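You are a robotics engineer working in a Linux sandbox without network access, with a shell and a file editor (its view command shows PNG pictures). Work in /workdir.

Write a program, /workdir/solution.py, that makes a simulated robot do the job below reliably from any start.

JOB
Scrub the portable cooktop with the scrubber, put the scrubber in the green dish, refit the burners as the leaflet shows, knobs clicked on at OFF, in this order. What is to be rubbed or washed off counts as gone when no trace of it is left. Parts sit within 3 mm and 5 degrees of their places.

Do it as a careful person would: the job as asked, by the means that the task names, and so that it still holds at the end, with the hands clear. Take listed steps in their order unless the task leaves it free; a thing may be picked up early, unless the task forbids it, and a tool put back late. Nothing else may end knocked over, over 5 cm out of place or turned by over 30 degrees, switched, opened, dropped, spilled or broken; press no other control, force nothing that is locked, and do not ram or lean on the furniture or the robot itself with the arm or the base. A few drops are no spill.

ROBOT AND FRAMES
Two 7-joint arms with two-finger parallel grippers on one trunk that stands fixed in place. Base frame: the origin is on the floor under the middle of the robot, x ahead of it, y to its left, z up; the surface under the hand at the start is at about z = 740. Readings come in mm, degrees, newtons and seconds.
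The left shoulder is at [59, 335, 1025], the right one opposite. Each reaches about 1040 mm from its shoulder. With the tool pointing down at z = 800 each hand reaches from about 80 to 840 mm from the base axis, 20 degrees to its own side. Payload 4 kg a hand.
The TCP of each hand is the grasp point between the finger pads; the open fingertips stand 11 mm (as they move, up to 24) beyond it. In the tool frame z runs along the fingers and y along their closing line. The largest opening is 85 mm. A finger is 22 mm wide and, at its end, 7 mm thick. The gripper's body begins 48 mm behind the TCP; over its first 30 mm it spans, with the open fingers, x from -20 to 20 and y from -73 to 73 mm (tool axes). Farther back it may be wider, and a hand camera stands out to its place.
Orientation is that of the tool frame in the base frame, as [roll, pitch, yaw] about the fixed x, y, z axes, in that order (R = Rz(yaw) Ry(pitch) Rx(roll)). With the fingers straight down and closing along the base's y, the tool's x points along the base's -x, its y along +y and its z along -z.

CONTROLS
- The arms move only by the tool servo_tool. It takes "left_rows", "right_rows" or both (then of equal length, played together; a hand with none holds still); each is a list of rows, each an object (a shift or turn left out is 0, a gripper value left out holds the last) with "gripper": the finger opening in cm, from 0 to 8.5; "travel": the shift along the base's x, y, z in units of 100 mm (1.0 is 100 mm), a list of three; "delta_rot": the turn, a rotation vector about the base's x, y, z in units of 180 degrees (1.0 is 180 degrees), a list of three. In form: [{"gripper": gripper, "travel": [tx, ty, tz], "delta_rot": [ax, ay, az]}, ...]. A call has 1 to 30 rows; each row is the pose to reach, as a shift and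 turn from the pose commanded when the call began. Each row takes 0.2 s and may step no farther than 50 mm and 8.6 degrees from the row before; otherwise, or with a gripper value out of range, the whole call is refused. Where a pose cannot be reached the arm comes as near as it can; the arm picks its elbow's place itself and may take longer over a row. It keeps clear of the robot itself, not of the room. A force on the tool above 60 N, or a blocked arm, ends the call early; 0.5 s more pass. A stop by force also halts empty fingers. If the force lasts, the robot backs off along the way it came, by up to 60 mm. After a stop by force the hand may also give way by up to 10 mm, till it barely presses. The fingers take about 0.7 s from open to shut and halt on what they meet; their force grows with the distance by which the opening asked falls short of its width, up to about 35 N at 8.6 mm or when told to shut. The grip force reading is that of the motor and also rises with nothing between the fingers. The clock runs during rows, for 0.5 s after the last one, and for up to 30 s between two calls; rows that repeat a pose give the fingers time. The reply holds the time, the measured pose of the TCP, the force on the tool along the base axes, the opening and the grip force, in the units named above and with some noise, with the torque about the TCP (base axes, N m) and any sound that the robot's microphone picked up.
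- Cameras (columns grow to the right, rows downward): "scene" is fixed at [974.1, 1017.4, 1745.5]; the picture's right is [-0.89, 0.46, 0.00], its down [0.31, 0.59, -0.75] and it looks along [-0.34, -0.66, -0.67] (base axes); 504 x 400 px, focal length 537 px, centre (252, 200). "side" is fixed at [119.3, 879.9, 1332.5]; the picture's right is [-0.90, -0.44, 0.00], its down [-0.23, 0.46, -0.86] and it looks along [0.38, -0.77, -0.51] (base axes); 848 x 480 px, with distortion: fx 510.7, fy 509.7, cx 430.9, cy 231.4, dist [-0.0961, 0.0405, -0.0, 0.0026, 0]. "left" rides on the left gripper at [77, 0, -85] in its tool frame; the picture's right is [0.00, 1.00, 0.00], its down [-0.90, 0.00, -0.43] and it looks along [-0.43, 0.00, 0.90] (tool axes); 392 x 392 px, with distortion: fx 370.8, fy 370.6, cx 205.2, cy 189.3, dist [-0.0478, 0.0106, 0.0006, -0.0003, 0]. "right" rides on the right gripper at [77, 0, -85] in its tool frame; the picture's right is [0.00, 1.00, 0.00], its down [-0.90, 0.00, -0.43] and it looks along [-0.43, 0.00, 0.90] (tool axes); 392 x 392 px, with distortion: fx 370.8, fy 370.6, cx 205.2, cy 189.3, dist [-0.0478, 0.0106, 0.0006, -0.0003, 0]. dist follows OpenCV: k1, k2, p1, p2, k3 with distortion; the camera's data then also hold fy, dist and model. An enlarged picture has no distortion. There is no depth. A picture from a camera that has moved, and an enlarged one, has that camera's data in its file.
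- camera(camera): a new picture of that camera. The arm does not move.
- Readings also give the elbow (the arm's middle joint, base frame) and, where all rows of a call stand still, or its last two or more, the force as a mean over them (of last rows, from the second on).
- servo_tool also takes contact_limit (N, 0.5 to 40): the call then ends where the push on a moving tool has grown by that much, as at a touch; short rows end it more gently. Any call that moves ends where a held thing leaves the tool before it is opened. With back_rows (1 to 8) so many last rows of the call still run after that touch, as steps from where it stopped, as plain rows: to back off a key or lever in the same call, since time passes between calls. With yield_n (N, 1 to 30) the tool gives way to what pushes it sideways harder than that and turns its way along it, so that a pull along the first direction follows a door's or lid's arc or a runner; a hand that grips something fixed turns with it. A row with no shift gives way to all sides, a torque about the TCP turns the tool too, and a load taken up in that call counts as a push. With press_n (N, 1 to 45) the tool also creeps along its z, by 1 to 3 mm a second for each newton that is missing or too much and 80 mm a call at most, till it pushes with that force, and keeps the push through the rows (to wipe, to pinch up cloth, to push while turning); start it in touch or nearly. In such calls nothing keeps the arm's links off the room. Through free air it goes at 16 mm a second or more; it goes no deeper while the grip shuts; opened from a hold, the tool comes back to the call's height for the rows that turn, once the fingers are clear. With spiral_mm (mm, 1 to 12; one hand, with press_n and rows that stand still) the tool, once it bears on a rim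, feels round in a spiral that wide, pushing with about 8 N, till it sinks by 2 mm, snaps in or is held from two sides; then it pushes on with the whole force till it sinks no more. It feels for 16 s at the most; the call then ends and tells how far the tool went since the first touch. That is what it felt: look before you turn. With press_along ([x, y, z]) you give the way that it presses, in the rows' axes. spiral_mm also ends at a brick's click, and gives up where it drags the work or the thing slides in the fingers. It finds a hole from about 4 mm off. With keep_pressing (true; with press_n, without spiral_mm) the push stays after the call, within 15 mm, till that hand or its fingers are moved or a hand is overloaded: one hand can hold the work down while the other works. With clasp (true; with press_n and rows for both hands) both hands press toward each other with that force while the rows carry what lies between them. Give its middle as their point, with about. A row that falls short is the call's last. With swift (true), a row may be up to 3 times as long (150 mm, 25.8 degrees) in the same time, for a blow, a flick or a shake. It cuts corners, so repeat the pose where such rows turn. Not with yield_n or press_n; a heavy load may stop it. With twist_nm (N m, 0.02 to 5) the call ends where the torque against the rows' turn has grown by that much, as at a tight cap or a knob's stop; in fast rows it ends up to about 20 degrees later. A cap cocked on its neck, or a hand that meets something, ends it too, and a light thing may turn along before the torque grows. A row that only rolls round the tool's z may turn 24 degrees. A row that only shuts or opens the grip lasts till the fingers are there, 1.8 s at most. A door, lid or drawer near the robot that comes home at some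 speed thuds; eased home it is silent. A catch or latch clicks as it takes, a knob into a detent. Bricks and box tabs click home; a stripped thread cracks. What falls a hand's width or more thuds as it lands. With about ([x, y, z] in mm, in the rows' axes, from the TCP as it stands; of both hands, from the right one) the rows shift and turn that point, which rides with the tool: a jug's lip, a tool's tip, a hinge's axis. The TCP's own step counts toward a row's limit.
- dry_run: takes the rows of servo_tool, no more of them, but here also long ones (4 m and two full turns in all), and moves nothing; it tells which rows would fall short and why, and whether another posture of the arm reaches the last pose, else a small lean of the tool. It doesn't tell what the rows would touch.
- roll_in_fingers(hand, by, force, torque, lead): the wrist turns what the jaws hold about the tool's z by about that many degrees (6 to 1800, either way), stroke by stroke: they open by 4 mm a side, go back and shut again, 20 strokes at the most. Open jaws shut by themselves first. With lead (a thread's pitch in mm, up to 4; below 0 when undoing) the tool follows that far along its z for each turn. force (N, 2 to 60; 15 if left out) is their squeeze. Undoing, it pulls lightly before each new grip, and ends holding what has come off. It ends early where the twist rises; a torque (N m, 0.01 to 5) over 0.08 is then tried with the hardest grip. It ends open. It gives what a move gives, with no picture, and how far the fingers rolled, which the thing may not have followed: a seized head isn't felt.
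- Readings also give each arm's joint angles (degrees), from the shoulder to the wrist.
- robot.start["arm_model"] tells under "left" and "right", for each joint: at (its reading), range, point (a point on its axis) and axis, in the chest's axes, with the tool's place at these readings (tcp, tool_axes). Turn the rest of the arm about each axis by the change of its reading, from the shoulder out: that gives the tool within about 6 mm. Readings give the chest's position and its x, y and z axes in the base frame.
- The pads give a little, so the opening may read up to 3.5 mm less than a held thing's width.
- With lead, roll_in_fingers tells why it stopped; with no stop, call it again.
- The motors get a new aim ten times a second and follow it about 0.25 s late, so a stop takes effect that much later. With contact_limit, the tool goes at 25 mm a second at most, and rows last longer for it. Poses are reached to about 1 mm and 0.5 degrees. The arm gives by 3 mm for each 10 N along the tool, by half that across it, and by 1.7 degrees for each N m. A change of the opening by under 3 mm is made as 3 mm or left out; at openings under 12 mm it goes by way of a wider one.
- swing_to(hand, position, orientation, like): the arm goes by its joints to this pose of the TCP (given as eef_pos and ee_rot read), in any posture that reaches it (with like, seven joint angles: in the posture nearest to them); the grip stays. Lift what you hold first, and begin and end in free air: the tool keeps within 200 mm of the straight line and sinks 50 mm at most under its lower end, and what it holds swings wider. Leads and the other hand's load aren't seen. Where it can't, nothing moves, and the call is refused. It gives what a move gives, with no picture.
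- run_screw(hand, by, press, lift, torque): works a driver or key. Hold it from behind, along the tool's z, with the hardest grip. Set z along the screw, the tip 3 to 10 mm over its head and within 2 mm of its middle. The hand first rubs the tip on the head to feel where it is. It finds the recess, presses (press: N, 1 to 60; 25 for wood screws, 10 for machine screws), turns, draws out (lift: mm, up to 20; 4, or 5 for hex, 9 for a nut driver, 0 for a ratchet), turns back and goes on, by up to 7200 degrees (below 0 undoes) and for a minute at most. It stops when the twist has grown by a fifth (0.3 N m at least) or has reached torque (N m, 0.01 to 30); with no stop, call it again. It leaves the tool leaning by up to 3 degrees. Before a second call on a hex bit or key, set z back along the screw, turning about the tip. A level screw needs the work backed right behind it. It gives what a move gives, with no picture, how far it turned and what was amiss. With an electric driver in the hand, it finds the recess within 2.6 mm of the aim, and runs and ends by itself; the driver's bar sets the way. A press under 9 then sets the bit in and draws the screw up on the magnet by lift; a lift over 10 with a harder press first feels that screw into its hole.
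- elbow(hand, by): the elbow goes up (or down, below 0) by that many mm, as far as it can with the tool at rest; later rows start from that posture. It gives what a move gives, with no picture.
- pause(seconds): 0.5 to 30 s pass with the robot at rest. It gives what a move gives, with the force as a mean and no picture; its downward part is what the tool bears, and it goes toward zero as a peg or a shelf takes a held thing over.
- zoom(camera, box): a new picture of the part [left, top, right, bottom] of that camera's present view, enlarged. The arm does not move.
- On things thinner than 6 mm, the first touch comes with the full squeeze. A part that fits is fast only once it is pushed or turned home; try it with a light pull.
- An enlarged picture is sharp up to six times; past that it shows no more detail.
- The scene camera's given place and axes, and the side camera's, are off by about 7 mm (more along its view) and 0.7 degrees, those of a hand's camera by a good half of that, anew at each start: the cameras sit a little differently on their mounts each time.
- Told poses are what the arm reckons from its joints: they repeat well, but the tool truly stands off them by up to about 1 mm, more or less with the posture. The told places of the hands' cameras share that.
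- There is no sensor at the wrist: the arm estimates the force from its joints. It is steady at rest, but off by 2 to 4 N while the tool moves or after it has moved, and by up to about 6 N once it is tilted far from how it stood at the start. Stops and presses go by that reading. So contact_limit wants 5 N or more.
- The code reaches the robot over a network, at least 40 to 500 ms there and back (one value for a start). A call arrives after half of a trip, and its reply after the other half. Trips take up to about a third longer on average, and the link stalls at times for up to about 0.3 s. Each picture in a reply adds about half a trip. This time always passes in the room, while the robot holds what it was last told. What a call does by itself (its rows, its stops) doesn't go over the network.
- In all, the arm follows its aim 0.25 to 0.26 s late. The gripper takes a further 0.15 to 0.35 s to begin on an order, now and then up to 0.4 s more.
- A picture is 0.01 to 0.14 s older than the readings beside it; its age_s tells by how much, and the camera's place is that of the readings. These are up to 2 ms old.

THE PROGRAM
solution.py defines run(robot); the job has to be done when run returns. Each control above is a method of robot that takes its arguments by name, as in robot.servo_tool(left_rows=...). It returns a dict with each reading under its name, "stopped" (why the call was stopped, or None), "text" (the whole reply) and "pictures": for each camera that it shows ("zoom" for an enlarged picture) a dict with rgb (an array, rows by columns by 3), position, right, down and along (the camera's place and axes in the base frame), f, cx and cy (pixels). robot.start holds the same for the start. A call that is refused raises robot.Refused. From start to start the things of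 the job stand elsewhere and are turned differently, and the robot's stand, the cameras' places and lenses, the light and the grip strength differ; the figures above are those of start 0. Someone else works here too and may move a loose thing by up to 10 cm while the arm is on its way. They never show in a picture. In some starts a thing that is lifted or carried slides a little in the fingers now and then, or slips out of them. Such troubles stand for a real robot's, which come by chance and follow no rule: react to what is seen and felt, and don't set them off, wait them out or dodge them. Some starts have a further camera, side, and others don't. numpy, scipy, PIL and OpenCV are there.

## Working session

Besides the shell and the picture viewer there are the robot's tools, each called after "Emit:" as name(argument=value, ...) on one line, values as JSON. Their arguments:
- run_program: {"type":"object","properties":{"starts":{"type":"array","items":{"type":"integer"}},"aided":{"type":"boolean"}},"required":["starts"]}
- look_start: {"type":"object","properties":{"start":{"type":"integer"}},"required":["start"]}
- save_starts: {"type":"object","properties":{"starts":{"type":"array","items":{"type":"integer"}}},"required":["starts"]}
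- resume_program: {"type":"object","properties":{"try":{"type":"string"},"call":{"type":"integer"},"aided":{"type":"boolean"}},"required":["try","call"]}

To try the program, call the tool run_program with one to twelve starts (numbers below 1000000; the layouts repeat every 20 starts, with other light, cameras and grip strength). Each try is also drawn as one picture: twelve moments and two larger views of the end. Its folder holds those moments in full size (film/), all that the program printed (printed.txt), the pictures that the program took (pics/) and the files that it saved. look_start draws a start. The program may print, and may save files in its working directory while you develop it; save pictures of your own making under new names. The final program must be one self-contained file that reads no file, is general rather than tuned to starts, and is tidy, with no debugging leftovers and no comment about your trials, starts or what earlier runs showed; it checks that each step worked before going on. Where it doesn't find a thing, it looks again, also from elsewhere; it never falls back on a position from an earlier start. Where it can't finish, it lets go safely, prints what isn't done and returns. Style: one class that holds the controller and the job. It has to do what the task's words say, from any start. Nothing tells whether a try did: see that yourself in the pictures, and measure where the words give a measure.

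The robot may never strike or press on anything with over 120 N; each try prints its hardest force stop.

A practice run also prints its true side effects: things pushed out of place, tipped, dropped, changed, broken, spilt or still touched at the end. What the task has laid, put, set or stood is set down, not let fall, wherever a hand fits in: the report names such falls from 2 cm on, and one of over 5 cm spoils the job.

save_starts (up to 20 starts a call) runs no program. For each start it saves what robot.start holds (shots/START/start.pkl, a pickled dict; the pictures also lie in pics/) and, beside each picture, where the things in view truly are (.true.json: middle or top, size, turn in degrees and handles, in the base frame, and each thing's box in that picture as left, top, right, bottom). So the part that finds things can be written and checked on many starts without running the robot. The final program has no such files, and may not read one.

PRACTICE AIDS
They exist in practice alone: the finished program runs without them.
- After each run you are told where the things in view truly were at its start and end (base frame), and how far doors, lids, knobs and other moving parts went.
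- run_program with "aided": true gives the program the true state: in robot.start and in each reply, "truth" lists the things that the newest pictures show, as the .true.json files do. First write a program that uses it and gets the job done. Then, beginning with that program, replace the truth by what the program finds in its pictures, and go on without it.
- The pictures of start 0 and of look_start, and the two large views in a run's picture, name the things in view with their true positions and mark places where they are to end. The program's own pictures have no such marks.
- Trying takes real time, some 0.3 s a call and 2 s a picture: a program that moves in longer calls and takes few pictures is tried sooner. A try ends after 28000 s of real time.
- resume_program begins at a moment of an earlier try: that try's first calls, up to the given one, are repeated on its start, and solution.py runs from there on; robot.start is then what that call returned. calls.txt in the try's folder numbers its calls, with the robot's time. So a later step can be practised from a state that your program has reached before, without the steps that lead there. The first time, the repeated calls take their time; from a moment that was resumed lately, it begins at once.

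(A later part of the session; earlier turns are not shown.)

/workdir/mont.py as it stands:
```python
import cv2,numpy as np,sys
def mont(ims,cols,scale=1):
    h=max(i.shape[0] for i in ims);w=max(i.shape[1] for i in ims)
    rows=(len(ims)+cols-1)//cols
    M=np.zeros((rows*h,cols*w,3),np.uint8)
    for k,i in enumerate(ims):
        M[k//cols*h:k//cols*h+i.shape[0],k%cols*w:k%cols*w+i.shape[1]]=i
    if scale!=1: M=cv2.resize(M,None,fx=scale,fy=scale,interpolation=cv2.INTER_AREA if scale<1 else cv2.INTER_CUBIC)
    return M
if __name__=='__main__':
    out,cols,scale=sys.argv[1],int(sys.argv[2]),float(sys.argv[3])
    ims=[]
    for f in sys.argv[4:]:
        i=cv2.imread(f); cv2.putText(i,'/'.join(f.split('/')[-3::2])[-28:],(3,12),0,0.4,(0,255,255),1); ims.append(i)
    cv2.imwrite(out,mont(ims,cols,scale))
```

```bash
cd /workdir && grep "^move" runs/007_start0/printed.txt | sed -E 's/ -> / /; s/ \[[^]]*\] \[[^]]*\] F .* q / /; s/ None.*//' | awk 'NR%3==0' | head -40; python - <<'E'
import json,glob
d=json.load(open(glob.glob('/workdir/shots/0/pics/*scene.true.json')[0]))
print(json.dumps(d)[:2500])
E
```

```text
move [575.0, 497.0, 904.4] 180 left [-10, 38, 14, 78, -10, 64, 26]
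move [575.0, 497.0, 814.4] 180 left [-10, 45, 13, 84, -12, 51, 28]
move [596.3, 200.0, 881.4] 180 left [21, 41, 14, 77, -11, 62, -5]
move [596.3, 200.0, 911.4] 180 left [21, 39, 14, 75, -10, 66, -6]
move [594.0, -170.0, 906.3] 180 right [16, 40, 0, 74, 0, 65, -16]
move [594.0, -170.0, 816.3] 180 right [16, 46, 0, 80, 0, 52, -16]
move [596.3, 0.0, 883.3] 180 right [31, 51, 0, 55, 0, 73, -31]
move [596.3, 0.0, 913.3] 180 right [31, 50, 0, 52, 0, 77, -31]
move [592.0, -247.0, 806.7] 180 right [8, 45, 0, 85, 0, 49, -8]
move [592.0, -247.0, 897.7] 180 right [8, 38, 0, 79, 0, 61, -8]
move [596.3, 0.0, 868.7] 180 right [31, 52, 0, 57, 0, 70, -31]
move [596.3, 0.0, 950.0] 180 right [31, 49, 0, 48, 0, 82, -31]
move [578.0, 402.0, 804.5] 180 left [1, 44, 15, 89, -14, 48, 19]
move [578.0, 402.0, 895.5] 180 left [2, 37, 17, 83, -11, 61, 17]
move [596.3, 200.0, 866.5] 180 left [22, 42, 17, 78, -13, 60, -4]
move [596.3, 200.0, 950.0] 180 left [22, 37, 17, 72, -11, 72, -5]
move [490.2, 413.0, 804.6] 137 left [-6, 36, 6, 106, -5, 37, 59]
move [627.4, 168.9, 930.6] 135 left [18, 43, 5, 63, -3, 73, 31]
move [627.4, 168.9, 859.6] 135 left [18, 47, 4, 68, -3, 64, 31] stopped in row 6 (left hand): the force on the tool changed by as much as was asked; the commanded pose now lies on the row's line, as far along as the tool got 145.5 ["stopped in row 6 (left hand): the force on the tool changed by as much as was asked; the commanded pose now lies on the row's line, as far along as the tool got"]
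move [400.0, 450.0, 1050.0] 90 left [-18, 7, 1, 97, 0, 74, 110]
move [506.1, -188.9, 804.6] 225 right [20, 38, 4, 100, -3, 40, 31]
move [627.4, 31.1, 930.6] 225 right [33, 58, 3, 32, -3, 89, 13]
move [627.4, 31.1, 859.6] 225 right [33, 60, 3, 41, -2, 78, 13] stopped in row 7 (right hand): the force on the tool changed by as much as was asked; the commanded pose now lies on the row's line, as far along as the tool got 176.7 ["stopped in row 7 (right hand): the force on the tool changed by as much as was asked; the commanded pose now lies on the row's line, as far along as the tool got"]
move [380.0, -350.0, 1050.0] -90 right [-4, 2, 0, 103, 0, 74, 94]
move [658.0, 495.0, 784.2] 147 left [-10, 56, 11, 64, -11, 59, 55]
move [465.8, 245.0, 910.2] 180 left [25, 23, 19, 105, -9, 52, -2]
move [465.8, 245.0, 842.2] 180 left [24, 29, 17, 109, -12, 43, 0] stopped in row 5 (left hand): the force on the tool changed by as much as was asked; the commanded pose now lies on the row's line, as far along as the tool got 208.4 ["stopped in row 5 (left hand): the force on the tool changed by as much as was asked; the commanded pose now lies on the row's line, as far along as the tool got"]
move [668.0, 368.0, 914.2] 118 left [-2, 47, 3, 59, -2, 73, 67]
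move [668.0, 368.0, 824.2] 118 left [-1, 51, 4, 66, -3, 61, 67]
move [465.8, -45.0, 886.2] 180 left [53, 41, 18, 77, -13, 63, -32]
move [465.8, -45.0, 916.2] 180 left [52, 40, 18, 76, -13, 65, -32]
{"time_s": 0.0, "things": [{"name": "scrubber", "centre": [472.0, -365.0, 762.0], "size": [50.0, 50.0, 45.0], "yaw": 135.0, "tilt": 0, "foot_top_z": [740.0, 785.0], "box": [188, 111, 204, 130]}, {"name": "portable cooktop", "centre": [562.0, 100.0, 783.0], "size": [378.0, 274.0, 87.0], "yaw": -90.0, "tilt": 0, "foot_top_z": [740.0, 827.0], "box": [163, 153, 316, 284]}, {"name": "green dish", "top": [683.0, -221.0, 749.0], "size": [68.0, 68.0], "yaw": -178.0}, {"name": "large burner head", "centre": [575.0, 497.0, 755.0], "size": [52.0, 52.0, 22.0], "yaw": -88.0, "tilt": 0, "foot_top_z": [744.0, 766.0], "box": [294, 325, 319, 350]}, {"name": "large burner cap", "centre": [578.0, 402.0, 752.0], "size": [56.0, 56.0, 16.0], "yaw": -88.0, "tilt": 0, "foot_top_z": [744.0, 759.0], "box": [271, 295, 296, 318]}, {"name": "pan support", "centre": [458.0, 443.0, 771.0], "size": [144.0, 144.0, 54.0], "yaw": -88.0, "tilt": 0, "foot_top_z": [744.0, 798.0], "box": [306, 265, 372, 329]}, {"name": "small burner head", "centre": [594.0, -170.0, 755.0], "size": [40.0, 40.0, 22.0], "yaw": -90.0, "tilt": 0, "foot_top_z": [744.0, 766.0], "box": [176, 159, 190, 171]}, {"name": "small burner cap", "centre": [592.0, -247.0, 752.0], "size": [44.0, 44.0, 16.0], "yaw": -81.0, "tilt": 0, "foot_top_z": [744.0, 759.0], "box": [167, 147, 182, 157]}, {"name": "pan support", "centre": [475.0, -220.0, 771.0], "size": [144.0, 144.0, 54.0], "yaw": -90.0, "tilt": 0, "foot_top_z": [744.0, 798.0], "box": [190, 123, 237, 163]}, {"name": "burner knob", "centre": [658.0, 495.0, 758.0], "size": [38.0, 38.0, 28.0], "yaw":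 -123.0, "tilt": 0, "foot_top_z": [744.0, 771.0], "box": [262, 344, 281, 364]}, {"name": "burner knob", "centre": [668.0, 368.0, 758.0], "size": [38.0, 38.0, 28.0], "yaw": -152.0, "tilt": 0, "foot_top_z": [744.0, 771.0], "box": [232, 301, 249, 320]}, {"name": "knob tray", "centre": [545.0, 446.0, 745.0], "size": [220.0, 340.0, 11.0], "yaw": -88.0, "tilt": 0, "foot_top_z": [740.0, 751.0], "box": [218, 258, 395, 391]}, {"name": "scrubber tray", "centre": [562.0, -220.0, 745.0], "size": [220.0, 340.0, 11.0], "yaw": -90.0, "tilt": 0, "foot_top_z": [740.0, 751.0], "box": [123, 123, 252, 194]}]}
```

```bash
cd /workdir && python - <<'E'
import pickle,cv2,numpy as np
from mont import mont
fs=['007_start0/x_sul_pre','007_start0/x_sul_low','007_start0/x_kn1_low','007_start0/x_kn1_tgt','006_start0/x_'+'scr_pre']
import glob
print([f.split('/')[-1] for f in glob.glob('runs/006_start0/x_*.png')]); print([f.split('/')[-1][2:-4] for f in sorted(glob.glob('runs/005_start0/x_*.png'))])
E
ls runs/008_start21 runs/008_start21/pics; cat runs/008_start21/calls.txt | cut -c1-200 | head; cat runs/008_start21/pics/*1*.json | head -c 900
```

```text
['x_sb_at.png', 'x_sb_low.png', 'x_sb_pre_c.png', 'x_st2.png', 'x_st5.png', 'x_st3.png', 'x_sb_pre.png', 'x_sb_shut.png', 'x_st1.png', 'x_st0.png', 'x_st4.png', 'x_sb_held.png']
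['bl0', 'bl1', 'bl2', 'bl3', 'bl4', 'bl5', 'bl6', 'bl7', 'blz0', 'blz1', 'blz2', 'blz3', 'blz4', 'blz5', 'blz6', 'blz7', 'bs10', 'bs11', 'bs20', 'bs21', 'bs22', 'bs23', 'bs8', 'bs9', 'bsz10', 'bsz11', 'bsz8', 'bsz9', 'c0', 'c1', 'c10', 'c11', 'c12', 'c13', 'c14', 'c15', 'c16', 'c17', 'c18', 'c19', 'c2', 'c20', 'c21', 'c22', 'c23', 'c3', 'c4', 'c5', 'c6', 'c7', 'c8', 'c9', 'di16', 'di17', 'di18', 'di19', 'kn12', 'kn13', 'kn14', 'kn15', 'lc12', 'lc13', 'lc14', 'lc15', 'lh12', 'lh13', 'lh14', 'lh15', 'sb16', 'sb17', 'sb18', 'sb19', 'sc16', 'sc17', 'sc18', 'sc19', 'sh16', 'sh17', 'sh18', 'sh19', 'sl0', 'sl1', 'sl2', 'sl3', 'sl4', 'sl5', 'sl6', 'sl7', 'ss10', 'ss11', 'ss20', 'ss21', 'ss22', 'ss23', 'ss8', 'ss9', 'su12', 'su13', 'su14', 'su15']
runs/008_start21:
calls.txt
film
film.png
pics
printed.txt
solution.py
x_far.pkl
x_far.png
x_left.pkl
x_left.png
x_mid.pkl
x_mid.png
x_right.pkl
x_right.png
x_truth.pkl

runs/008_start21/pics:
000_left.json
000_left.png
000_right.json
000_right.png
000_scene.json
000_scene.png
000_side.json
000_side.png
005_left.json
005_left.png
007_left.json
007_left.png
010_left.json
010_left.png
012_right.json
012_right.png
1 3.0 s servo_tool
2 7.7 s servo_tool
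3 9.2 s servo_tool
4 9.3 s camera
5 11.3 s servo_tool
6 11.4 s camera
7 14.2 s servo_tool
8 14.4 s camera
9 17.8 s servo_tool
10 17.9 s camera
{"position": [487.3, 426.8, 1310.2], "right": [-0.0007, -1.0, 0.0027], "down": [-1.0, 0.0007, -0.0057], "along": [0.0057, -0.0027, -1.0], "f": 370.8, "cx": 205.2, "cy": 189.3, "fy": 370.6, "dist": [-0.0478, 0.0106, 0.0006, -0.0003, 0], "model": "radial", "age_s": 0.024}{"position": [489.3, -313.6, 1309.4], "right": [-0.002, -1.0, -0.0002], "down": [-1.0, 0.0019, -0.0013], "along": [0.0013, 0.0002, -1.0], "f": 370.8, "cx": 205.2, "cy": 189.3, "fy": 370.6, "dist": [-0.0478, 0.0106, 0.0006, -0.0003, 0], "model": "radial", "age_s": 0.025}
```

```bash
cd /workdir && python mont.py v/a.png 5 1 runs/007_start0/x_{sul_low,kn1_low,kn1_tgt,kn1_open,lh_tgt}.png runs/006_start0/x_{sb_pre,sb_low,sb_held,sb_shut,st0}.png runs/005_start0/x_{di16,su13,sb17,sl1,blz1}.png
```

```text
(no output)
```

View /workdir/v/a.png

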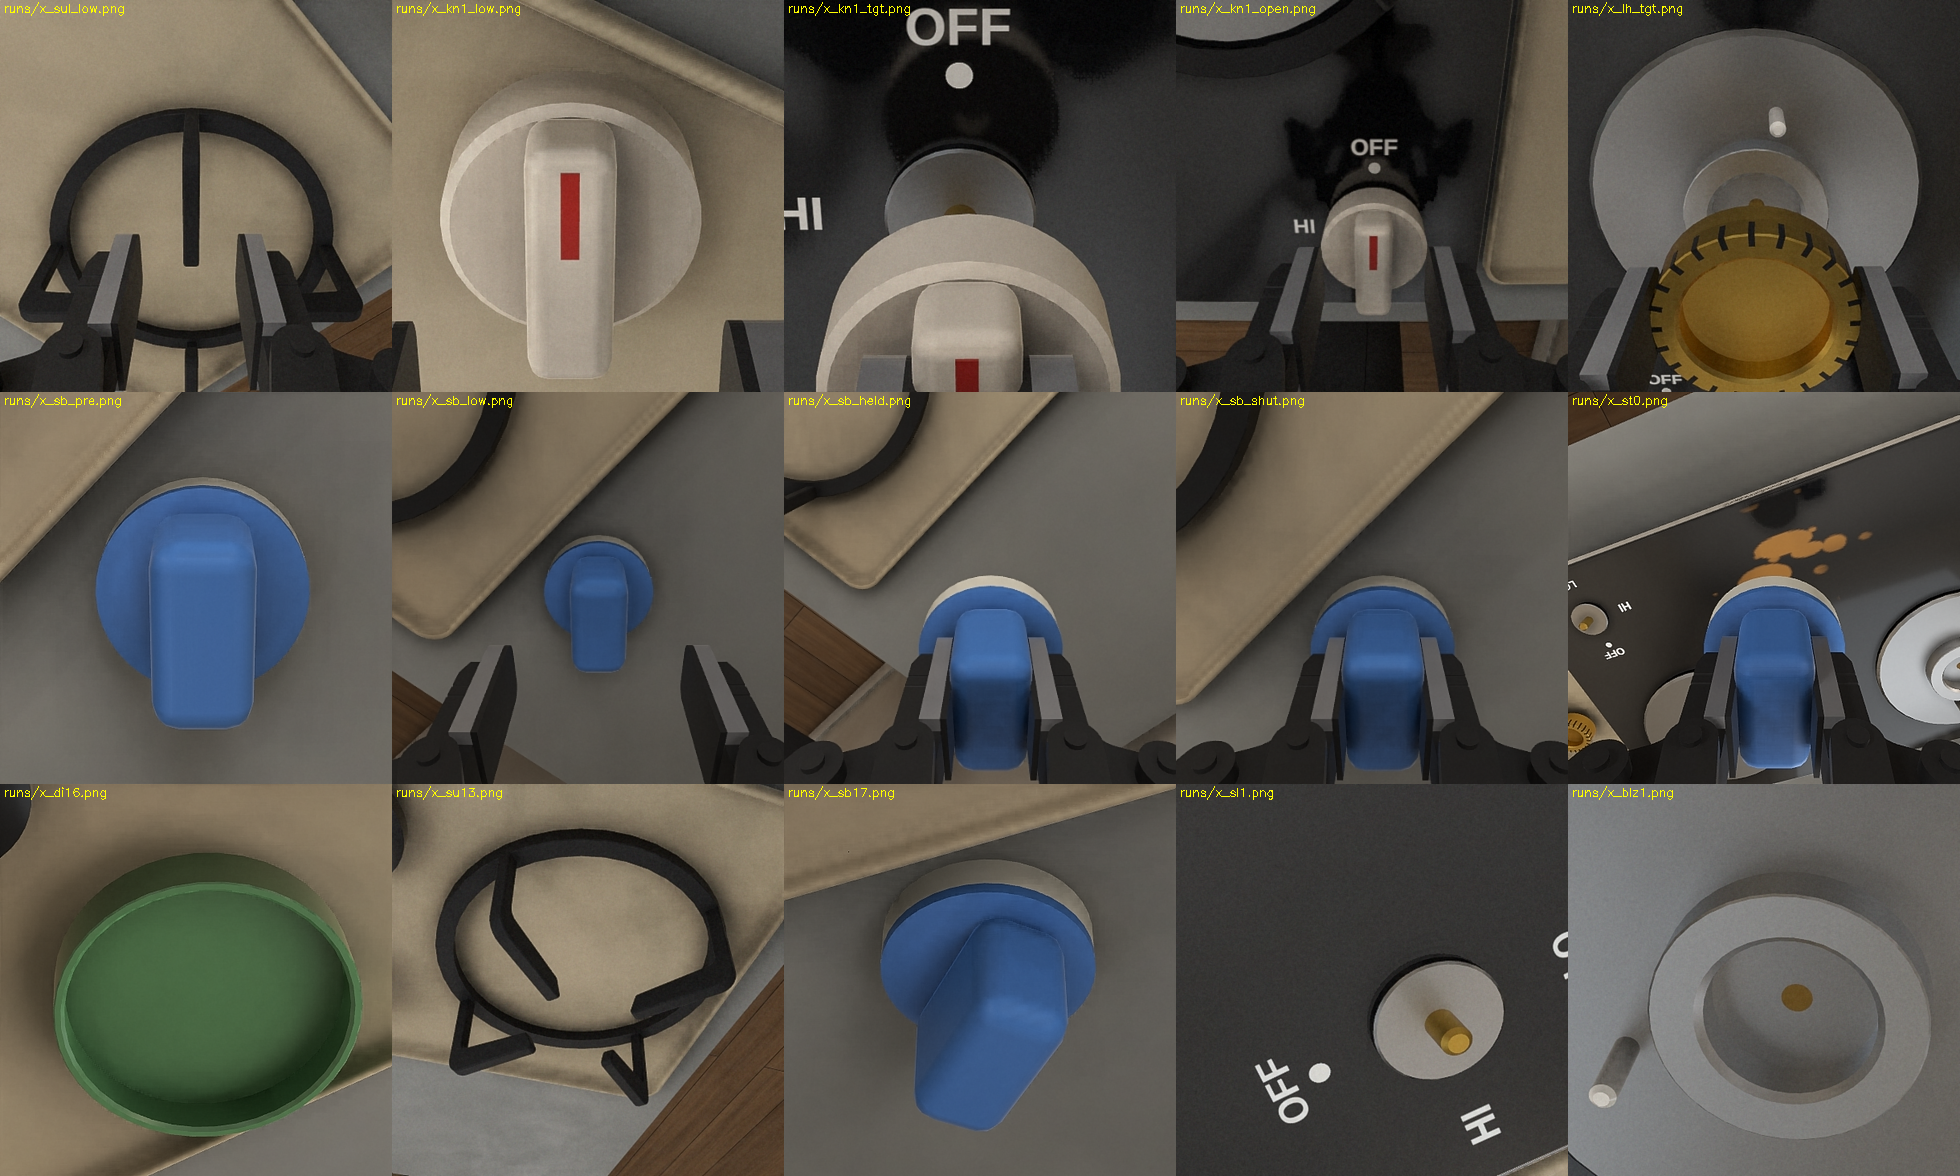

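```bash
cd /workdir && cat > vis.py <<'E'
import itertools
from types import SimpleNamespace as Record
import cv2
import numpy as np
from scipy.optimize import least_squares
from scipy.spatial.transform import Rotation

UP = np.array([0., 0., 1.])

def frame(position=(0, 0, 0), yaw=0., pitch=0., roll=0.):
    pose = np.eye(4)
    pose[:3, :3] = Rotation.from_euler('xyz', [roll, pitch, yaw], degrees=True).as_matrix()
    pose[:3, 3] = position
    return pose

def carry(pose, points):
    return np.asarray(points, float) @ pose[:3, :3].T + pose[:3, 3]

def heading(pose):
    return np.degrees(np.arctan2(-pose[0, 1], pose[1, 1]))

def wrap(angle, period=360.):
    return (angle + period / 2) % period - period / 2

inv = np.linalg.inv

def solid(outline, half=None, at=(0, 0), turn=0.):
    return np.array(outline, float), half, frame((*at, 0), turn)

def block(x0, x1, z0, z1, half=None, at=(0, 0), turn=0.):
    return solid([(x0, z0), (x1, z0), (x1, z1), (x0, z1)], half, at, turn)

def disc(radius, z0, z1, at=(0, 0)):
    return block(-radius, radius, z0, z1, None, at)

def placed(solids, pose):
    return [(outline, half, pose @ own) for outline, half, own in solids]

def distance(solids, points):
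    least = np.full(len(points), 1e3)
    for outline, half, pose in solids:
        x, y, z = ((points - pose[:3, 3]) @ pose[:3, :3]).T
        sides = np.roll(outline, -1, 0) - outline
        normals = sides[:, ::-1] * (1, -1) / np.linalg.norm(sides, axis=1)[:, None]
        gap = (normals @ [x if half else np.hypot(x, y), z] - (normals * outline).sum(1)[:, None]).max(0)
        if half:
            wide = abs(y) - half
            gap = np.where((gap > 0) & (wide > 0), np.hypot(gap, wide), np.maximum(gap, wide))
        least = np.minimum(least, gap)
    return least

def edges(solids, spacing):
    pieces = []
    for outline, half, pose in solids:
        if half:
            front, back = (np.insert(outline, 1, y, axis=1) for y in (-half, half))
            lines = [*zip(front, back), *zip(front, np.roll(front, 1, 0)), *zip(back, np.roll(back, 1, 0))]
            chains = [np.linspace(a, b, 1 + int(np.linalg.norm(b - a) / spacing + .5)) for a, b in lines]
        else:
            chains = []
            for radius, z in outline[outline[:, 0] > 0]:
                angles = np.linspace(0, 2 * np.pi, max(17, int(6.3 * radius / spacing)))
                chains.append(np.c_[radius * np.cos(angles), radius * np.sin(angles), z + 0 * angles])
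        pieces += [carry(pose, np.stack([chain[:-1], chain[1:]], 1)) for chain in chains]
    ends = np.concatenate(pieces)
    along = ends[:, 1] - ends[:, 0]
    return np.stack([ends[:, 0] + along / 2, along / np.linalg.norm(along, axis=1)[:, None]])

def fingertip(width):
    return np.sqrt(56.7 ** 2 - (width / 2 - 5.5) ** 2) - 32

def fingers(width):
    y, z = width / 2, fingertip(width)
    return [s for turn in (90, -90) for s in (
        block(y, y + 7, z - 38, z, 11, turn=turn),
        solid([(y + 7, z - 45), (y + 22, z - 45), (y + 13, z - 16), (y + 7, z - 16)], 8, turn=turn),
        solid([(8, -75), (73, -75), (y + 30, z - 32), (y + 2, z - 32)], 18, turn=turn))]

def head(r):
    return [solid([(r - 7, 8), (r, 8), (r, 22), (r - 6, 22), (r - 7, 21)]), disc(r - 7, 8, 15), disc(r - 10.5, 0, 8)]

def cap(r):
    return [disc(r, 6, 13.5), disc(r - 9.5, 0, 6)]

def burner(r):
    return [solid([(-62.6, 0), (62.6, 0), (62.6, 3.5), (60.5, 6), (-60.5, 6), (-62.6, 3.5)]),
            solid([(r - 10, 6), (r - .2, 6), (r - .2, 15.7), (r - 8.5, 15.7), (r - 10, 14.2)]), disc(2.5, 6, 6.2)]

STEM = [disc(13, 0, 2.6), disc(3, 2.6, 12.5), disc(2.2, 0, .2, at=(25, 0))]
SHAPES = {
    'large head': head(26), 'small head': head(20), 'large cap': cap(28), 'small cap': cap(22),
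    'support': [block(64, 72, 0, 7)] + [s for turn in range(0, 360, 90) for s in (block(28, 71, 42, 54, 3, turn=turn), block(65, 71, 7, 42, 3, turn=turn))],
    'knob': [solid([(-19, 0), (19, 0), (19, 13), (17.5, 14.5), (-17.5, 14.5), (-19, 13)]),
             solid([(-18, 14.5), (18, 14.5), (18, 25.5), (16, 27.5), (-16, 27.5), (-18, 25.5)], 6), block(3.1, 15.7, 27.5, 27.7, 1.35)],
    'scrubber': [disc(25, 0, 8.5), disc(25, 8.5, 12), solid([(-20, 12), (20, 12), (20, 41), (16, 45), (-16, 45), (-20, 41)], 11)],
    'dish': [block(39, 42, 0, 15.5)],
}
SITES = {'large': (0, 100), 'small': (0, -100), 'a': (-130.5, 145), 'b': (-130.5, -145)}
COOKTOP = [block(-171, 86, -4, 0, 189)] + placed(burner(26), frame((0, 100, 0))) + placed(burner(20), frame((0, -100, 0))) + placed(STEM, frame((-130.5, 145, 0))) + placed(STEM, frame((-130.5, -145, 0)))
MOUNT = frame((77, 0, -85), pitch=-25.5) @ frame(yaw=90)

def project(view, points):
    local = (points - view.pose[:3, 3]) @ view.pose[:3, :3]
    return view.focal * local[..., :2] / np.maximum(local[..., 2:], 1) + view.centre

def sample(image, pixels):
    flat = np.ascontiguousarray(pixels, np.float32).reshape(-1, pixels.shape[-2], 2)
    return cv2.remap(image, flat, None, cv2.INTER_LINEAR).reshape(pixels.shape[:-1] + image.shape[2:])

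def hidden(view, points, solids, margin):
    rays = view.pose[:3, 3] - points
    lengths = np.linalg.norm(rays, axis=1)[:, None]
    steps = np.r_[1, 2, 3.5:170:2.5]
    return (distance(solids, (points[:, None] + steps[:, None] * (rays / lengths)[:, None]).reshape(-1, 3)).reshape(len(points), -1) < margin).any(1)

def cover(view, solids, grow):
    mask = np.zeros(view.image.shape[:2], np.uint8)
    for s in solids:
        hull = cv2.convexHull(np.clip(project(view, edges([s], 2.)[0]), -4e3, 4e3).astype(np.int32))
        cv2.fillConvexPoly(mask, hull, 1)
    return cv2.dilate(mask, np.ones((2 * grow + 1, 2 * grow + 1), np.uint8))

def make_view(pic, tool, width, mount):
    image = np.asarray(pic['rgb'], np.float32)
    if pic.get('dist') is not None:
        K = np.array([[pic['f'], 0, pic['cx']], [0, pic['fy'], pic['cy']], [0, 0, 1]])
        K2 = K.copy(); K2[1, 1] = pic['f']
        image = cv2.undistort(image, K, np.array(pic['dist']), None, K2)
    view = Record(image=image, tool=tool, pose=tool @ mount, focal=pic['f'], centre=np.array([pic['cx'], pic['cy']]) - OFF)
    view.free = 1 - cover(view, placed(fingers(width), tool), int(view.focal / 80)).astype(np.float32)
    view.free[:3] = view.free[-3:] = view.free[:, :3] = view.free[:, -3:] = 0
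    view.smooth = cv2.GaussianBlur(image, (0, 0), 1.)
    gy, gx = np.gradient(view.smooth, axis=(0, 1))
    energy = (gx * gx + gy * gy).mean(2) + 2.5 ** 2
    view.grain = np.dstack([(gx * gx - gy * gy).mean(2), 2 * (gx * gy).mean(2)]) * (view.free / energy)[..., None]
    return view
OFF = 0.

def trace(view, poses, outline):
    """Pixels and unit normals of edge points under each of the poses."""
    points, tangents = np.einsum('hij,knj->khni', poses[:, :3, :3], outline)
    points = points + poses[:, None, :3, 3]
    pixels = project(view, points)
    along = project(view, points + .1 * tangents) - pixels
    return pixels, along[..., ::-1] * (1, -1) / (np.linalg.norm(along, axis=-1, keepdims=True) + 1e-9)

def shifts(changes):
    changes = np.atleast_2d(changes)
    poses = np.tile(np.eye(4), (len(changes), 1, 1))
    poses[:, :3, :3] = Rotation.from_rotvec(changes[:, 3:], degrees=True).as_matrix()
    poses[:, :3, 3] = changes[:, :3]
    return poses

def visible(view, solids, pose, others, spacing):
    outline = edges(solids, spacing)
    points = carry(pose, outline[0])
    keep = sample(view.free, project(view, points)) > .99
    outline, points = outline[:, keep], points[keep]
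    if len(points):
        outline = outline[:, ~hidden(view, points, placed(solids, pose), -.2) & ~hidden(view, points, others, 1.5)]
    return outline

def fit(view, solids, guesses, span, others=()):
    span = np.array(span, float)
    size = abs(edges(solids, 10.)[0][:, :2]).max()
    scale = view.focal / np.linalg.norm(guesses[0][:3, 3] - view.pose[:3, 3])
    step = max(size / 30, 1.5 / scale)
    steps = np.array([step] * 3 + [np.degrees(step / size) * 1.5] * 3)
    grid = shifts(list(itertools.product(*(np.arange(-n, n + 1) * s for n, s in zip((span / steps).astype(int), steps)))))
    grain = cv2.GaussianBlur(view.grain, (0, 0), step * scale * .6)
    best, pose = -np.inf, None
    for guess in guesses:
        outline = visible(view, solids, guess, others, size / 8)
        if outline.shape[1] < 12:
            continue
        pixels, normals = trace(view, guess @ grid, outline)
        nx, ny = normals[..., 0], normals[..., 1]
        scores = (sample(grain, pixels) * np.stack([nx * nx - ny * ny, 2 * nx * ny], -1)).sum(-1).mean(1)
        if scores.max() > best:
            best, pose = scores.max(), guess @ grid[scores.argmax()]
    if pose is None:
        return Record(pose=guesses[0], support=0.)
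    outline = visible(view, solids, pose, others, size / 16)
    free = span > 0
    for reach in np.geomspace(1.5 * step * scale, max(1.5, .35 * scale), 6):
        pixels, normals = trace(view, pose @ shifts(np.r_[np.zeros((1, 6)), np.eye(6)[free] * .01]), outline)
        slopes = ((pixels[1:] - pixels[0]) * normals[0]).sum(-1).T / .01
        offsets = np.arange(-int(4 * reach) - 4, int(4 * reach) + 5) / 2
        profile = sample(view.smooth, pixels[0][:, None] + offsets[:, None] * normals[0][:, None])
        contrast = np.linalg.norm(profile[:, 2:] - profile[:, :-2], axis=2) / 3 ** .5
        before, here, after = contrast[:, :-2], contrast[:, 1:-1], contrast[:, 2:]
        place = offsets[2:-2] + (after - before) / np.maximum(4 * (2 * here - before - after), 1e-6)
        merit = ((here >= before) & (here > after)) * here ** 2 / (here ** 2 + 3. ** 2) * np.exp(-.5 * (place / reach) ** 2)
        chosen = np.arange(len(merit)), merit.argmax(1)
        weight, error = merit[chosen], np.clip(place[chosen], -50, 50)
        change = np.zeros(6)
        change[free] = np.linalg.solve(slopes.T * weight @ slopes + np.diag((2 * reach / span[free]) ** 2), slopes.T @ (weight * error))
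        pose = pose @ shifts(change)[0]
    return Record(pose=pose, support=weight.mean(), points=outline[0], pixels=pixels[0] + error[:, None] * normals[0], normals=normals[0], weight=weight)
E
cat > off.py <<'E'
import pickle, time
from vis import *
import vis
from mont import mont
CAL={'left':[1.35,-3.11,6.92,-.11,-.46,.13],'right':[-.95,-1.85,4.24,-.43,.1,.11]}
def mount0(h):
    c=np.array(CAL[h]); D=np.eye(4); D[:3,3]=c[:3]; D[:3,:3]=Rotation.from_rotvec(c[3:],degrees=True).as_matrix().T
    return MOUNT@D
def load(run,n,cal=True):
    p=pickle.load(open(f'runs/{run}/x_{n}.pkl','rb')); T=np.eye(4); T[:3,3],T[:3,:3]=p['tool']
    v=make_view(p,T,p['width'],mount0(p['hand']) if cal else MOUNT); v.truth=p['truth']; v.hand=p['hand']; v.width=p['width']; return v
def draw(v,fits,txt='',k=1):
    im=np.clip(v.image[...,::-1]*(.6+.4*v.free[...,None])*1.25,0,255).astype(np.uint8); im=cv2.resize(im,None,fx=k,fy=k,interpolation=cv2.INTER_CUBIC)
    for f in fits:
        if not hasattr(f,'points'): continue
        for (x,y),w in zip(project(v,carry(f.pose,f.points)),f.weight):
            cv2.circle(im,(int(((x+.5)*k-.5)*8),int(((y+.5)*k-.5)*8)),7,(0,255,0) if w>.4 else (255,0,255),-1,cv2.LINE_AA,3)
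    cv2.putText(im,txt,(3,12),0,.42,(0,255,255),1); return im
NAMES={'large head':'large burner head','small head':'small burner head','large cap':'large burner cap','small cap':'small burner cap','support':'pan support','knob':'burner knob','scrubber':'scrubber','dish':'green dish'}
DY={'support':45,'knob':90,'scrubber':90}
def truth(T,kind):
    out=[]
    for t in T:
        if t['name']==NAMES[kind]:
            p=[*t['centre'][:2],t['foot_top_z'][0]] if 'centre' in t else [*t['top'][:2],t['top'][2]-5]
            out.append(frame(p,t['yaw']+DY.get(kind,0)))
    return out
def cook(T):
    t=[t for t in T if t['name']=='portable cooktop'][0]; return frame([*t['centre'][:2],803],t['yaw']+90)@frame((34.3,0,0))
def six(P):
    return np.round(np.r_[P[:3,3],Rotation.from_matrix(P[:3,:3]).as_euler('xyz',degrees=True)],2).tolist()
E
cat > t1.py <<'E'
from off import *
v=load('007_start0','lh_c'); p=pickle.load(open('runs/007_start0/x_lh_c.pkl','rb')); print(np.round(v.tool@MOUNT,3),p['right'],p['down'],p['along'],p['position'])
ims=[]
for run,n,kind in [('007_start0',f'{a}_{b}',k) for a,k in [('lh','large head'),('sc','small cap'),('sul','support'),('kn0','knob')] for b in ('c','pre','low')]+[('006_start0','sb_'+b,'scrubber') for b in ('pre_c','pre','low')]+[('005_start0',f'di{i}','dish') for i in (16,17)]+[('005_start0','su13','support')]:
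    v=load(run,n); G=min(truth(v.truth,kind),key=lambda P:np.linalg.norm(project(v,P[:3,3])-196))
    t=time.time(); f=fit(v,SHAPES[kind],[G@frame((4,-3,0),7)],(8,8,0,0,0,15 if kind in DY else 0))
    print(n,six(G)[:2],six(G)[5],six(f.pose),round(f.support,2),round(time.time()-t,2)); ims.append(draw(v,[f],n))
cv2.imwrite('v/a.png',mont(ims,5))
E
python t1.py
```

```text
[[-5.00000e-03 -9.00000e-01 -4.35000e-01  6.51945e+02]
 [-1.00000e+00  7.00000e-03 -2.00000e-03  4.97040e+02]
 [ 5.00000e-03  4.35000e-01 -9.00000e-01  9.89495e+02]
 [ 0.00000e+00  0.00000e+00  0.00000e+00  1.00000e+00]] [-0.0057 -1.      0.0038] [-0.9008  0.0067  0.4342] [-4.342e-01 -9.000e-04 -9.008e-01] [652.3 498.1 989.1]
lh_c [575.0, 497.0] -88.0 [575.33, 497.04, 744.0, 0.0, 0.0, -81.0] 0.73 0.02
lh_pre [575.0, 497.0] -88.0 [574.97, 496.78, 744.0, 0.0, 0.0, -81.0] 0.75 0.03
lh_low [575.0, 497.0] -88.0 [574.72, 496.56, 744.0, 0.0, 0.0, -81.0] 0.66 0.04
sc_c [592.0, -247.0] -81.0 [591.49, -246.41, 744.0, 0.0, 0.0, -74.0] 0.84 0.01
sc_pre [592.0, -247.0] -81.0 [591.54, -246.67, 744.0, 0.0, 0.0, -74.0] 0.71 0.02
sc_low [592.0, -247.0] -81.0 [590.86, -246.71, 744.0, 0.0, 0.0, -74.0] 0.54 0.02
sul_c [458.0, 443.0] -43.0 [458.05, 442.72, 744.0, 0.0, 0.0, -42.85] 0.68 0.08
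sul_pre [458.0, 443.0] -43.0 [457.82, 442.71, 744.0, 0.0, 0.0, -42.82] 0.64 0.08
sul_low [458.0, 443.0] -43.0 [457.55, 442.62, 744.0, 0.0, 0.0, -42.82] 0.66 0.05
kn0_c [658.0, 495.0] -33.0 [658.64, 494.71, 744.0, 0.0, 0.0, -32.86] 0.83 0.15
kn0_pre [658.0, 495.0] -33.0 [658.39, 494.49, 744.0, 0.0, 0.0, -32.66] 0.75 0.79
kn0_low [658.0, 495.0] -33.0 [657.89, 494.46, 744.0, 0.0, 0.0, -32.71] 0.73 0.61
sb_pre_c [472.0, -365.0] -135.0 [471.21, -365.06, 740.0, 0.0, 0.0, -134.5] 0.69 0.16
sb_pre [472.0, -365.0] -135.0 [471.22, -365.15, 740.0, 0.0, 0.0, -134.03] 0.57 0.31
sb_low [472.0, -365.0] -135.0 [470.74, -365.56, 740.0, 0.0, 0.0, -132.88] 0.63 0.35
di16 [683.0, -221.0] -178.0 [682.98, -220.37, 744.0, 0.0, 0.0, -171.0] 0.66 0.01
di17 [683.0, -221.0] -178.0 [683.13, -220.64, 744.0, 0.0, 0.0, -171.0] 0.64 0.01
su13 [458.0, 443.0] -43.0 [457.85, 443.25, 744.0, 0.0, 0.0, -42.73] 0.59 0.08
```

View /workdir/v/a.png

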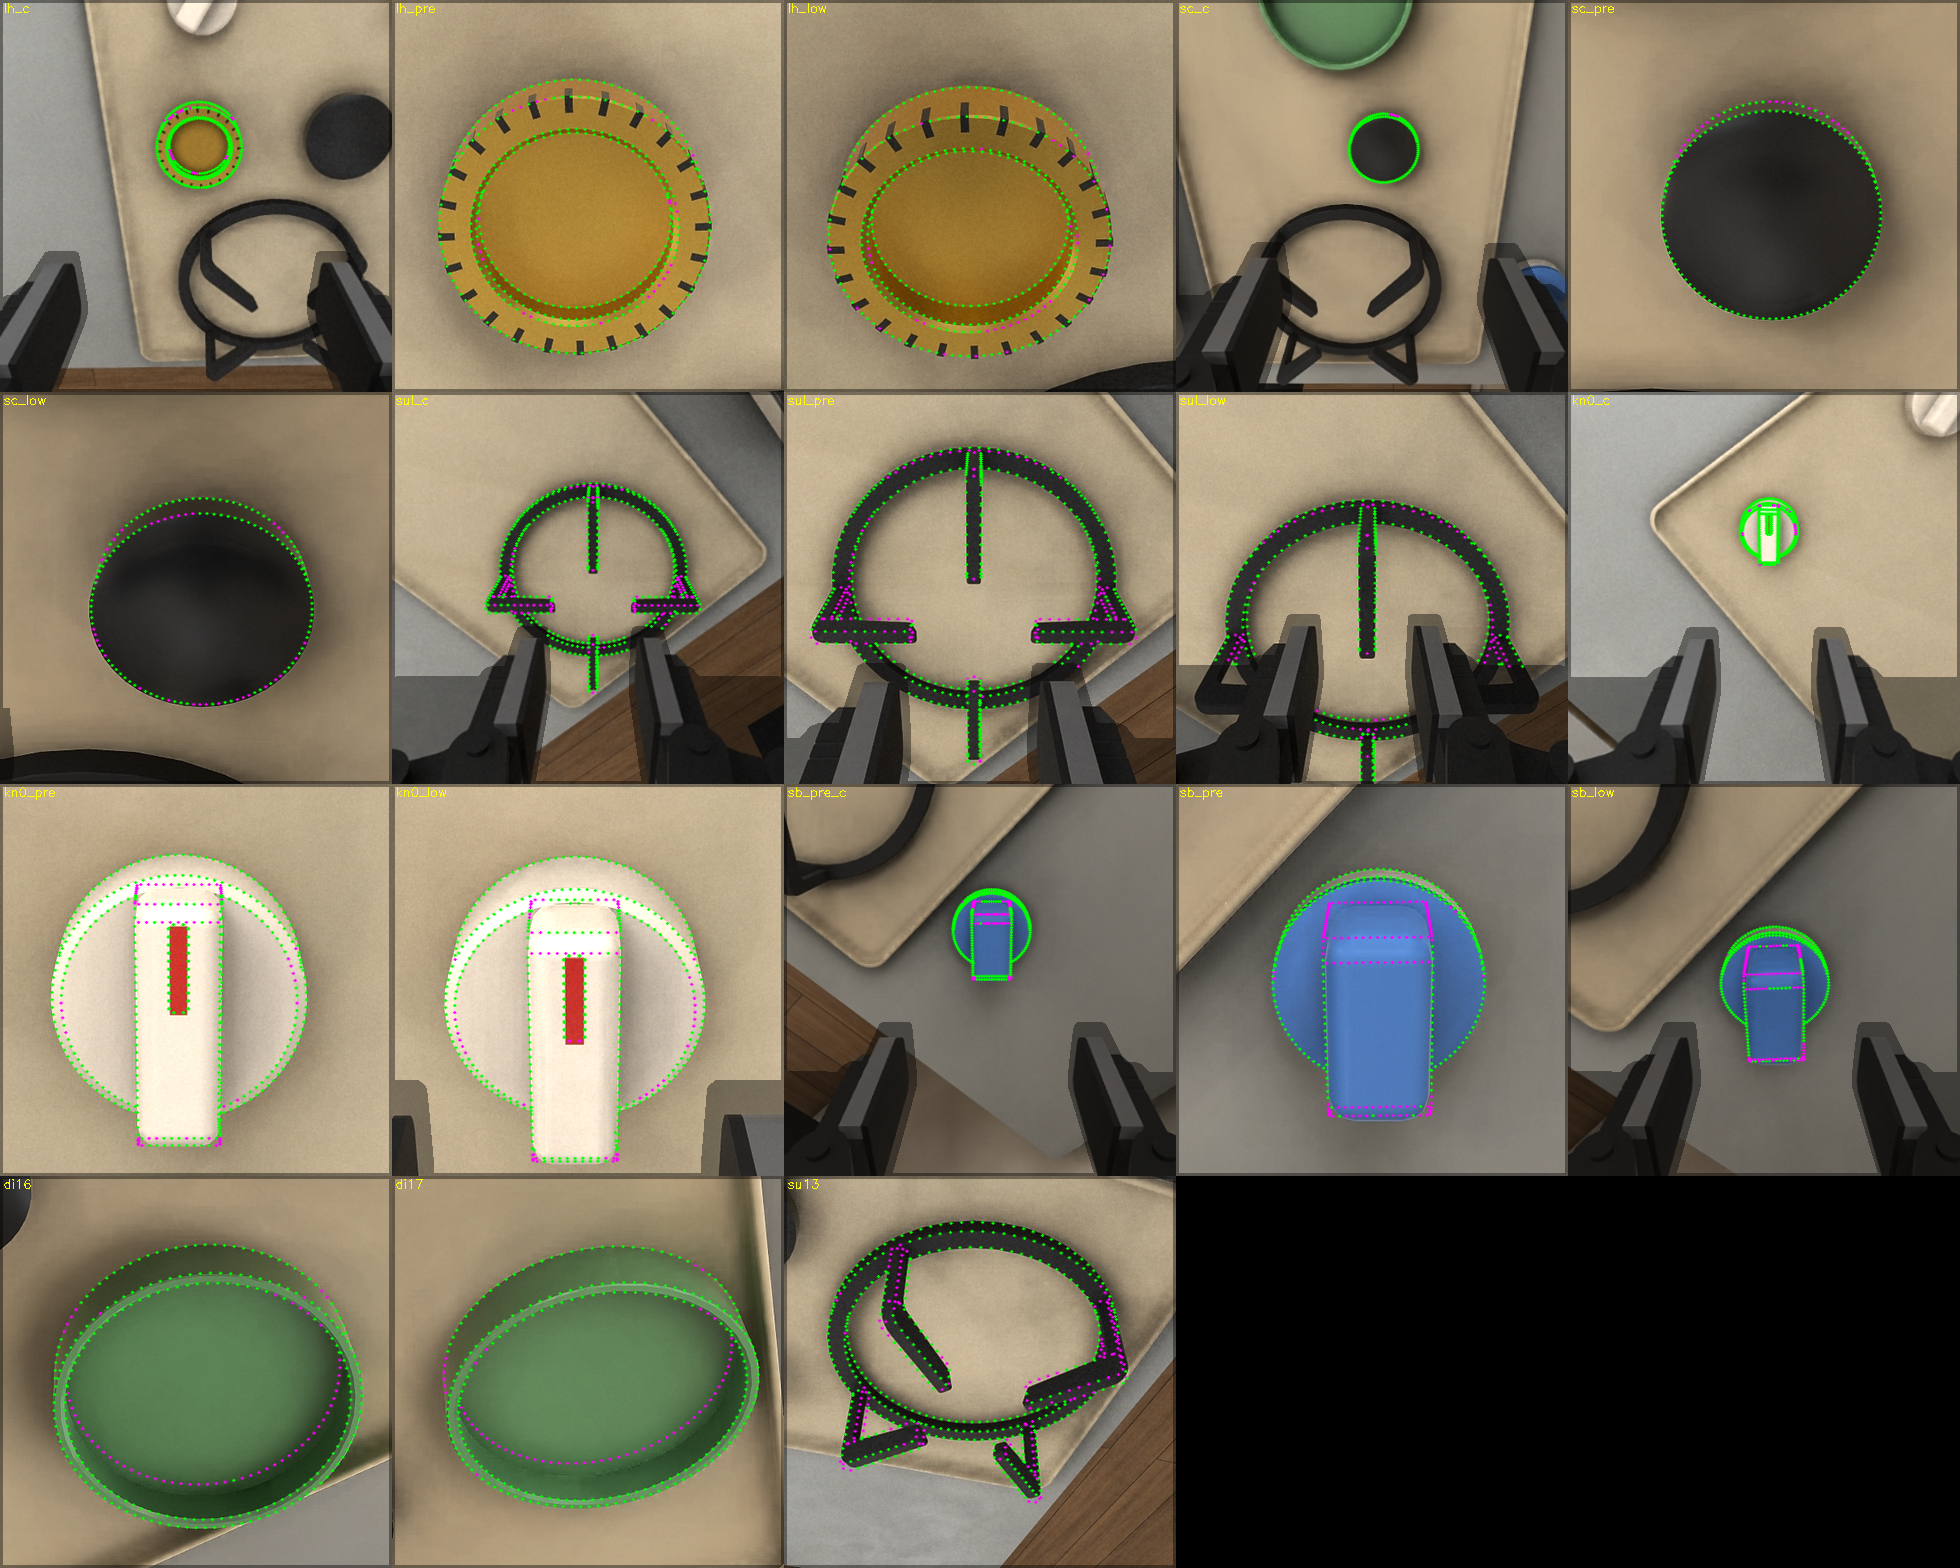

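```bash
cd /workdir && cat >> vis.py <<'E'

def solve_mount(views, fits, cooktop):
    def residuals(x):
        mount, pose = MOUNT @ shifts(x[:6])[0], cooktop @ frame((x[6], x[7], 0), x[8])
        misses = [x[:6] / (40, 40, 60, 5, 5, 5)]
        for view, found in zip(views, fits):
            view.pose = view.tool @ mount
            misses.append(((project(view, carry(pose, found.points)) - found.pixels) * found.normals).sum(1) * found.weight * 300 / view.focal)
        return np.concatenate(misses)
    r = least_squares(residuals, np.zeros(9), loss='soft_l1', f_scale=.3); x = r.x
    return MOUNT @ shifts(x[:6])[0], cooktop @ frame((x[6], x[7], 0), x[8]), x, np.median(abs(r.fun))
E
cat > t2.py <<'E'
from off import *
import sys
vis.OFF=float(sys.argv[1])
V={}
for i in range(24):
    v=load('005_start0',f'c{i}',False); V[i]=v
    if vis.OFF==0: print(i,v.hand,six(v.tool@frame(pitch=180)))
G=cook(V[0].truth); print(six(G))
def calib(ids):
    vs=[V[i] if isinstance(i,int) else load('005_start0',i,False) for i in ids]
    for v in vs: v.pose=v.tool@MOUNT
    P=G
    for span in [(10,10,10,1,1,1.5),(2,2,2,.5,.5,.5)]:
        fs=[fit(v,COOKTOP,[P],span) for v in vs]
        M,P,x,r=solve_mount(vs,fs,G)
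    print(ids,np.round(x,2),round(r,3),[round(f.support,2) for f in fs]); return vs,fs
vs,fs=calib(list(range(8)))
cv2.imwrite('v/a.png',mont([draw(v,[f]) for v,f in zip(vs,fs)],4))
calib([0,2,4,6]);calib([1,3,5,7]);calib(list(range(12)));calib([f'bl{i}' for i in range(8)]);calib([0,2,9,11]);calib([4,6,9,11]);calib([20,21,22,23]);calib([f'bs{i}' for i in range(20,24)])
E
python t2.py 0; python t2.py 0.5
```

```text
0 left [499.1, 186.8, 1012.2, 0.3, 0.2, 19.9]
1 left [542.4, 180.9, 950.0, -0.5, -0.1, 60.2]
2 left [559.6, 71.6, 934.7, 0.3, -30.1, 89.9]
3 left [584.8, 185.5, 950.0, -0.2, 0.0, 135.0]
4 left [625.0, 210.0, 1011.8, 0.3, 0.1, -179.9]
5 left [584.6, 234.4, 949.9, 0.1, 0.0, -135.2]
6 left [560.2, 348.7, 934.2, -0.2, -30.0, -89.8]
7 left [562.6, 205.6, 953.6, -0.2, 14.8, -60.1]
8 left [560.0, 54.5, 1013.0, 0.1, 0.3, -89.7]
9 left [612.6, -9.2, 985.0, 0.0, -0.4, 179.9]
10 left [601.4, -38.4, 975.2, -0.2, -6.2, 161.0]
11 left [519.1, -25.2, 967.5, 0.2, -0.3, 19.9]
12 left [540.4, 412.6, 954.3, -0.1, -0.1, 30.1]
13 left [631.5, 327.4, 923.6, -0.0, -19.8, 109.9]
14 left [646.7, 439.4, 954.9, 0.1, -0.3, 180.0]
15 left [590.3, 586.9, 900.2, -0.3, -30.1, -89.7]
16 right [561.8, -186.8, 954.9, 0.4, 0.2, -30.2]
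17 right [650.7, -103.0, 923.4, -0.3, -19.7, -109.9]
18 right [666.8, -214.9, 955.3, -0.1, 0.2, 179.8]
19 right [610.9, -361.3, 900.0, 0.1, -30.1, 90.4]
20 right [539.8, -75.6, 1075.8, -0.2, 0.1, 89.9]
21 right [611.4, -5.4, 1074.8, 0.2, -0.1, 157.2]
22 right [605.8, 8.4, 1068.5, -0.5, -1.2, 164.5]
23 right [456.8, 69.3, 1076.9, -0.1, -0.1, -30.0]
[596.3, 100.0, 803.0, 0.0, 0.0, 0.0]
[0, 1, 2, 3, 4, 5, 6, 7] [ 1.87 -3.33  7.87  0.02  0.39  0.09 -0.65  0.53 -0.09] 0.346 [np.float64(0.83), np.float64(0.81), np.float64(0.84), np.float64(0.83), np.float64(0.81), np.float64(0.79), np.float64(0.78), np.float64(0.81)]
[0, 2, 4, 6] [ 1.93 -3.    7.88  0.06  0.38  0.13 -0.66  0.58 -0.12] 0.34 [np.float64(0.84), np.float64(0.84), np.float64(0.8), np.float64(0.78)]
[1, 3, 5, 7] [ 1.73 -3.11  7.78  0.09  0.43 -0.01 -0.53  0.55 -0.01] 0.368 [np.float64(0.81), np.float64(0.83), np.float64(0.79), np.float64(0.81)]
[0, 1, 2, 3, 4, 5, 6, 7, 8, 9, 10, 11] [ 1.63 -3.51  7.84 -0.02  0.45  0.02 -0.43  0.68  0.02] 0.348 [np.float64(0.83), np.float64(0.81), np.float64(0.84), np.float64(0.83), np.float64(0.8), np.float64(0.79), np.float64(0.78), np.float64(0.81), np.float64(0.81), np.float64(0.77), np.float64(0.78), np.float64(0.83)]
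['bl0', 'bl1', 'bl2', 'bl3', 'bl4', 'bl5', 'bl6', 'bl7'] [ 1.52 -3.46  9.29  0.03  0.44  0.43 -1.14  0.5  -0.16] 0.219 [np.float64(0.73), np.float64(0.73), np.float64(0.75), np.float64(0.72), np.float64(0.73), np.float64(0.7), np.float64(0.75), np.float64(0.67)]
[0, 2, 9, 11] [ 1.25 -3.81  8.01 -0.1   0.51  0.01 -0.34  0.67 -0.  ] 0.304 [np.float64(0.83), np.float64(0.84), np.float64(0.77), np.float64(0.82)]
[4, 6, 9, 11] [ 1.63 -3.05  7.86  0.04  0.42  0.03 -0.48  0.77  0.07] 0.344 [np.float64(0.81), np.float64(0.78), np.float64(0.77), np.float64(0.82)]
[20, 21, 22, 23] [ 5.15 -3.5   5.78  0.05 -0.99  1.73  1.74 -1.9  -1.84] 0.332 [np.float64(0.83), np.float64(0.8), np.float64(0.78), np.float64(0.8)]
['bs20', 'bs21', 'bs22', 'bs23'] [ 5.6  -3.91  7.64  0.06 -1.1   1.47  2.35 -1.89 -2.28] 0.131 [np.float64(0.65), np.float64(0.69), np.float64(0.68), np.float64(0.62)]
[596.3, 100.0, 803.0, 0.0, 0.0, 0.0]
[0, 1, 2, 3, 4, 5, 6, 7] [ 1.87 -3.45  7.92  0.07  0.32  0.09 -0.67  0.52 -0.1 ] 0.35 [np.float64(0.83), np.float64(0.81), np.float64(0.84), np.float64(0.83), np.float64(0.81), np.float64(0.79), np.float64(0.78), np.float64(0.81)]
[0, 2, 4, 6] [ 1.88 -3.05  7.93  0.13  0.31  0.15 -0.69  0.56 -0.14] 0.345 [np.float64(0.83), np.float64(0.84), np.float64(0.8), np.float64(0.78)]
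[1, 3, 5, 7] [ 1.78 -3.26  7.85  0.13  0.34  0.12 -0.78  0.47 -0.14] 0.371 [np.float64(0.8), np.float64(0.83), np.float64(0.79), np.float64(0.81)]
[0, 1, 2, 3, 4, 5, 6, 7, 8, 9, 10, 11] [ 1.61 -3.61  7.9   0.03  0.38  0.02 -0.43  0.67  0.02] 0.348 [np.float64(0.83), np.float64(0.81), np.float64(0.84), np.float64(0.83), np.float64(0.81), np.float64(0.79), np.float64(0.78), np.float64(0.81), np.float64(0.81), np.float64(0.77), np.float64(0.78), np.float64(0.83)]
['bl0', 'bl1', 'bl2', 'bl3', 'bl4', 'bl5', 'bl6', 'bl7'] [ 1.38 -3.57  9.34  0.04  0.43  0.43 -1.1   0.5  -0.13] 0.221 [np.float64(0.73), np.float64(0.73), np.float64(0.75), np.float64(0.72), np.float64(0.72), np.float64(0.7), np.float64(0.75), np.float64(0.67)]
[0, 2, 9, 11] [ 1.13 -3.86  8.08 -0.04  0.46  0.02 -0.35  0.67 -0.01] 0.31 [np.float64(0.84), np.float64(0.84), np.float64(0.77), np.float64(0.83)]
[4, 6, 9, 11] [ 1.55 -3.07  7.9   0.1   0.36  0.03 -0.49  0.76  0.08] 0.341 [np.float64(0.81), np.float64(0.78), np.float64(0.77), np.float64(0.82)]
[20, 21, 22, 23] [ 5.19 -3.72  5.83  0.09 -1.07  1.78  1.82 -1.96 -1.9 ] 0.337 [np.float64(0.83), np.float64(0.79), np.float64(0.78), np.float64(0.8)]
['bs20', 'bs21', 'bs22', 'bs23'] [ 5.42 -4.06  7.67  0.06 -1.1   1.45  2.3  -1.87 -2.25] 0.13 [np.float64(0.65), np.float64(0.69), np.float64(0.68), np.float64(0.62)]
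```

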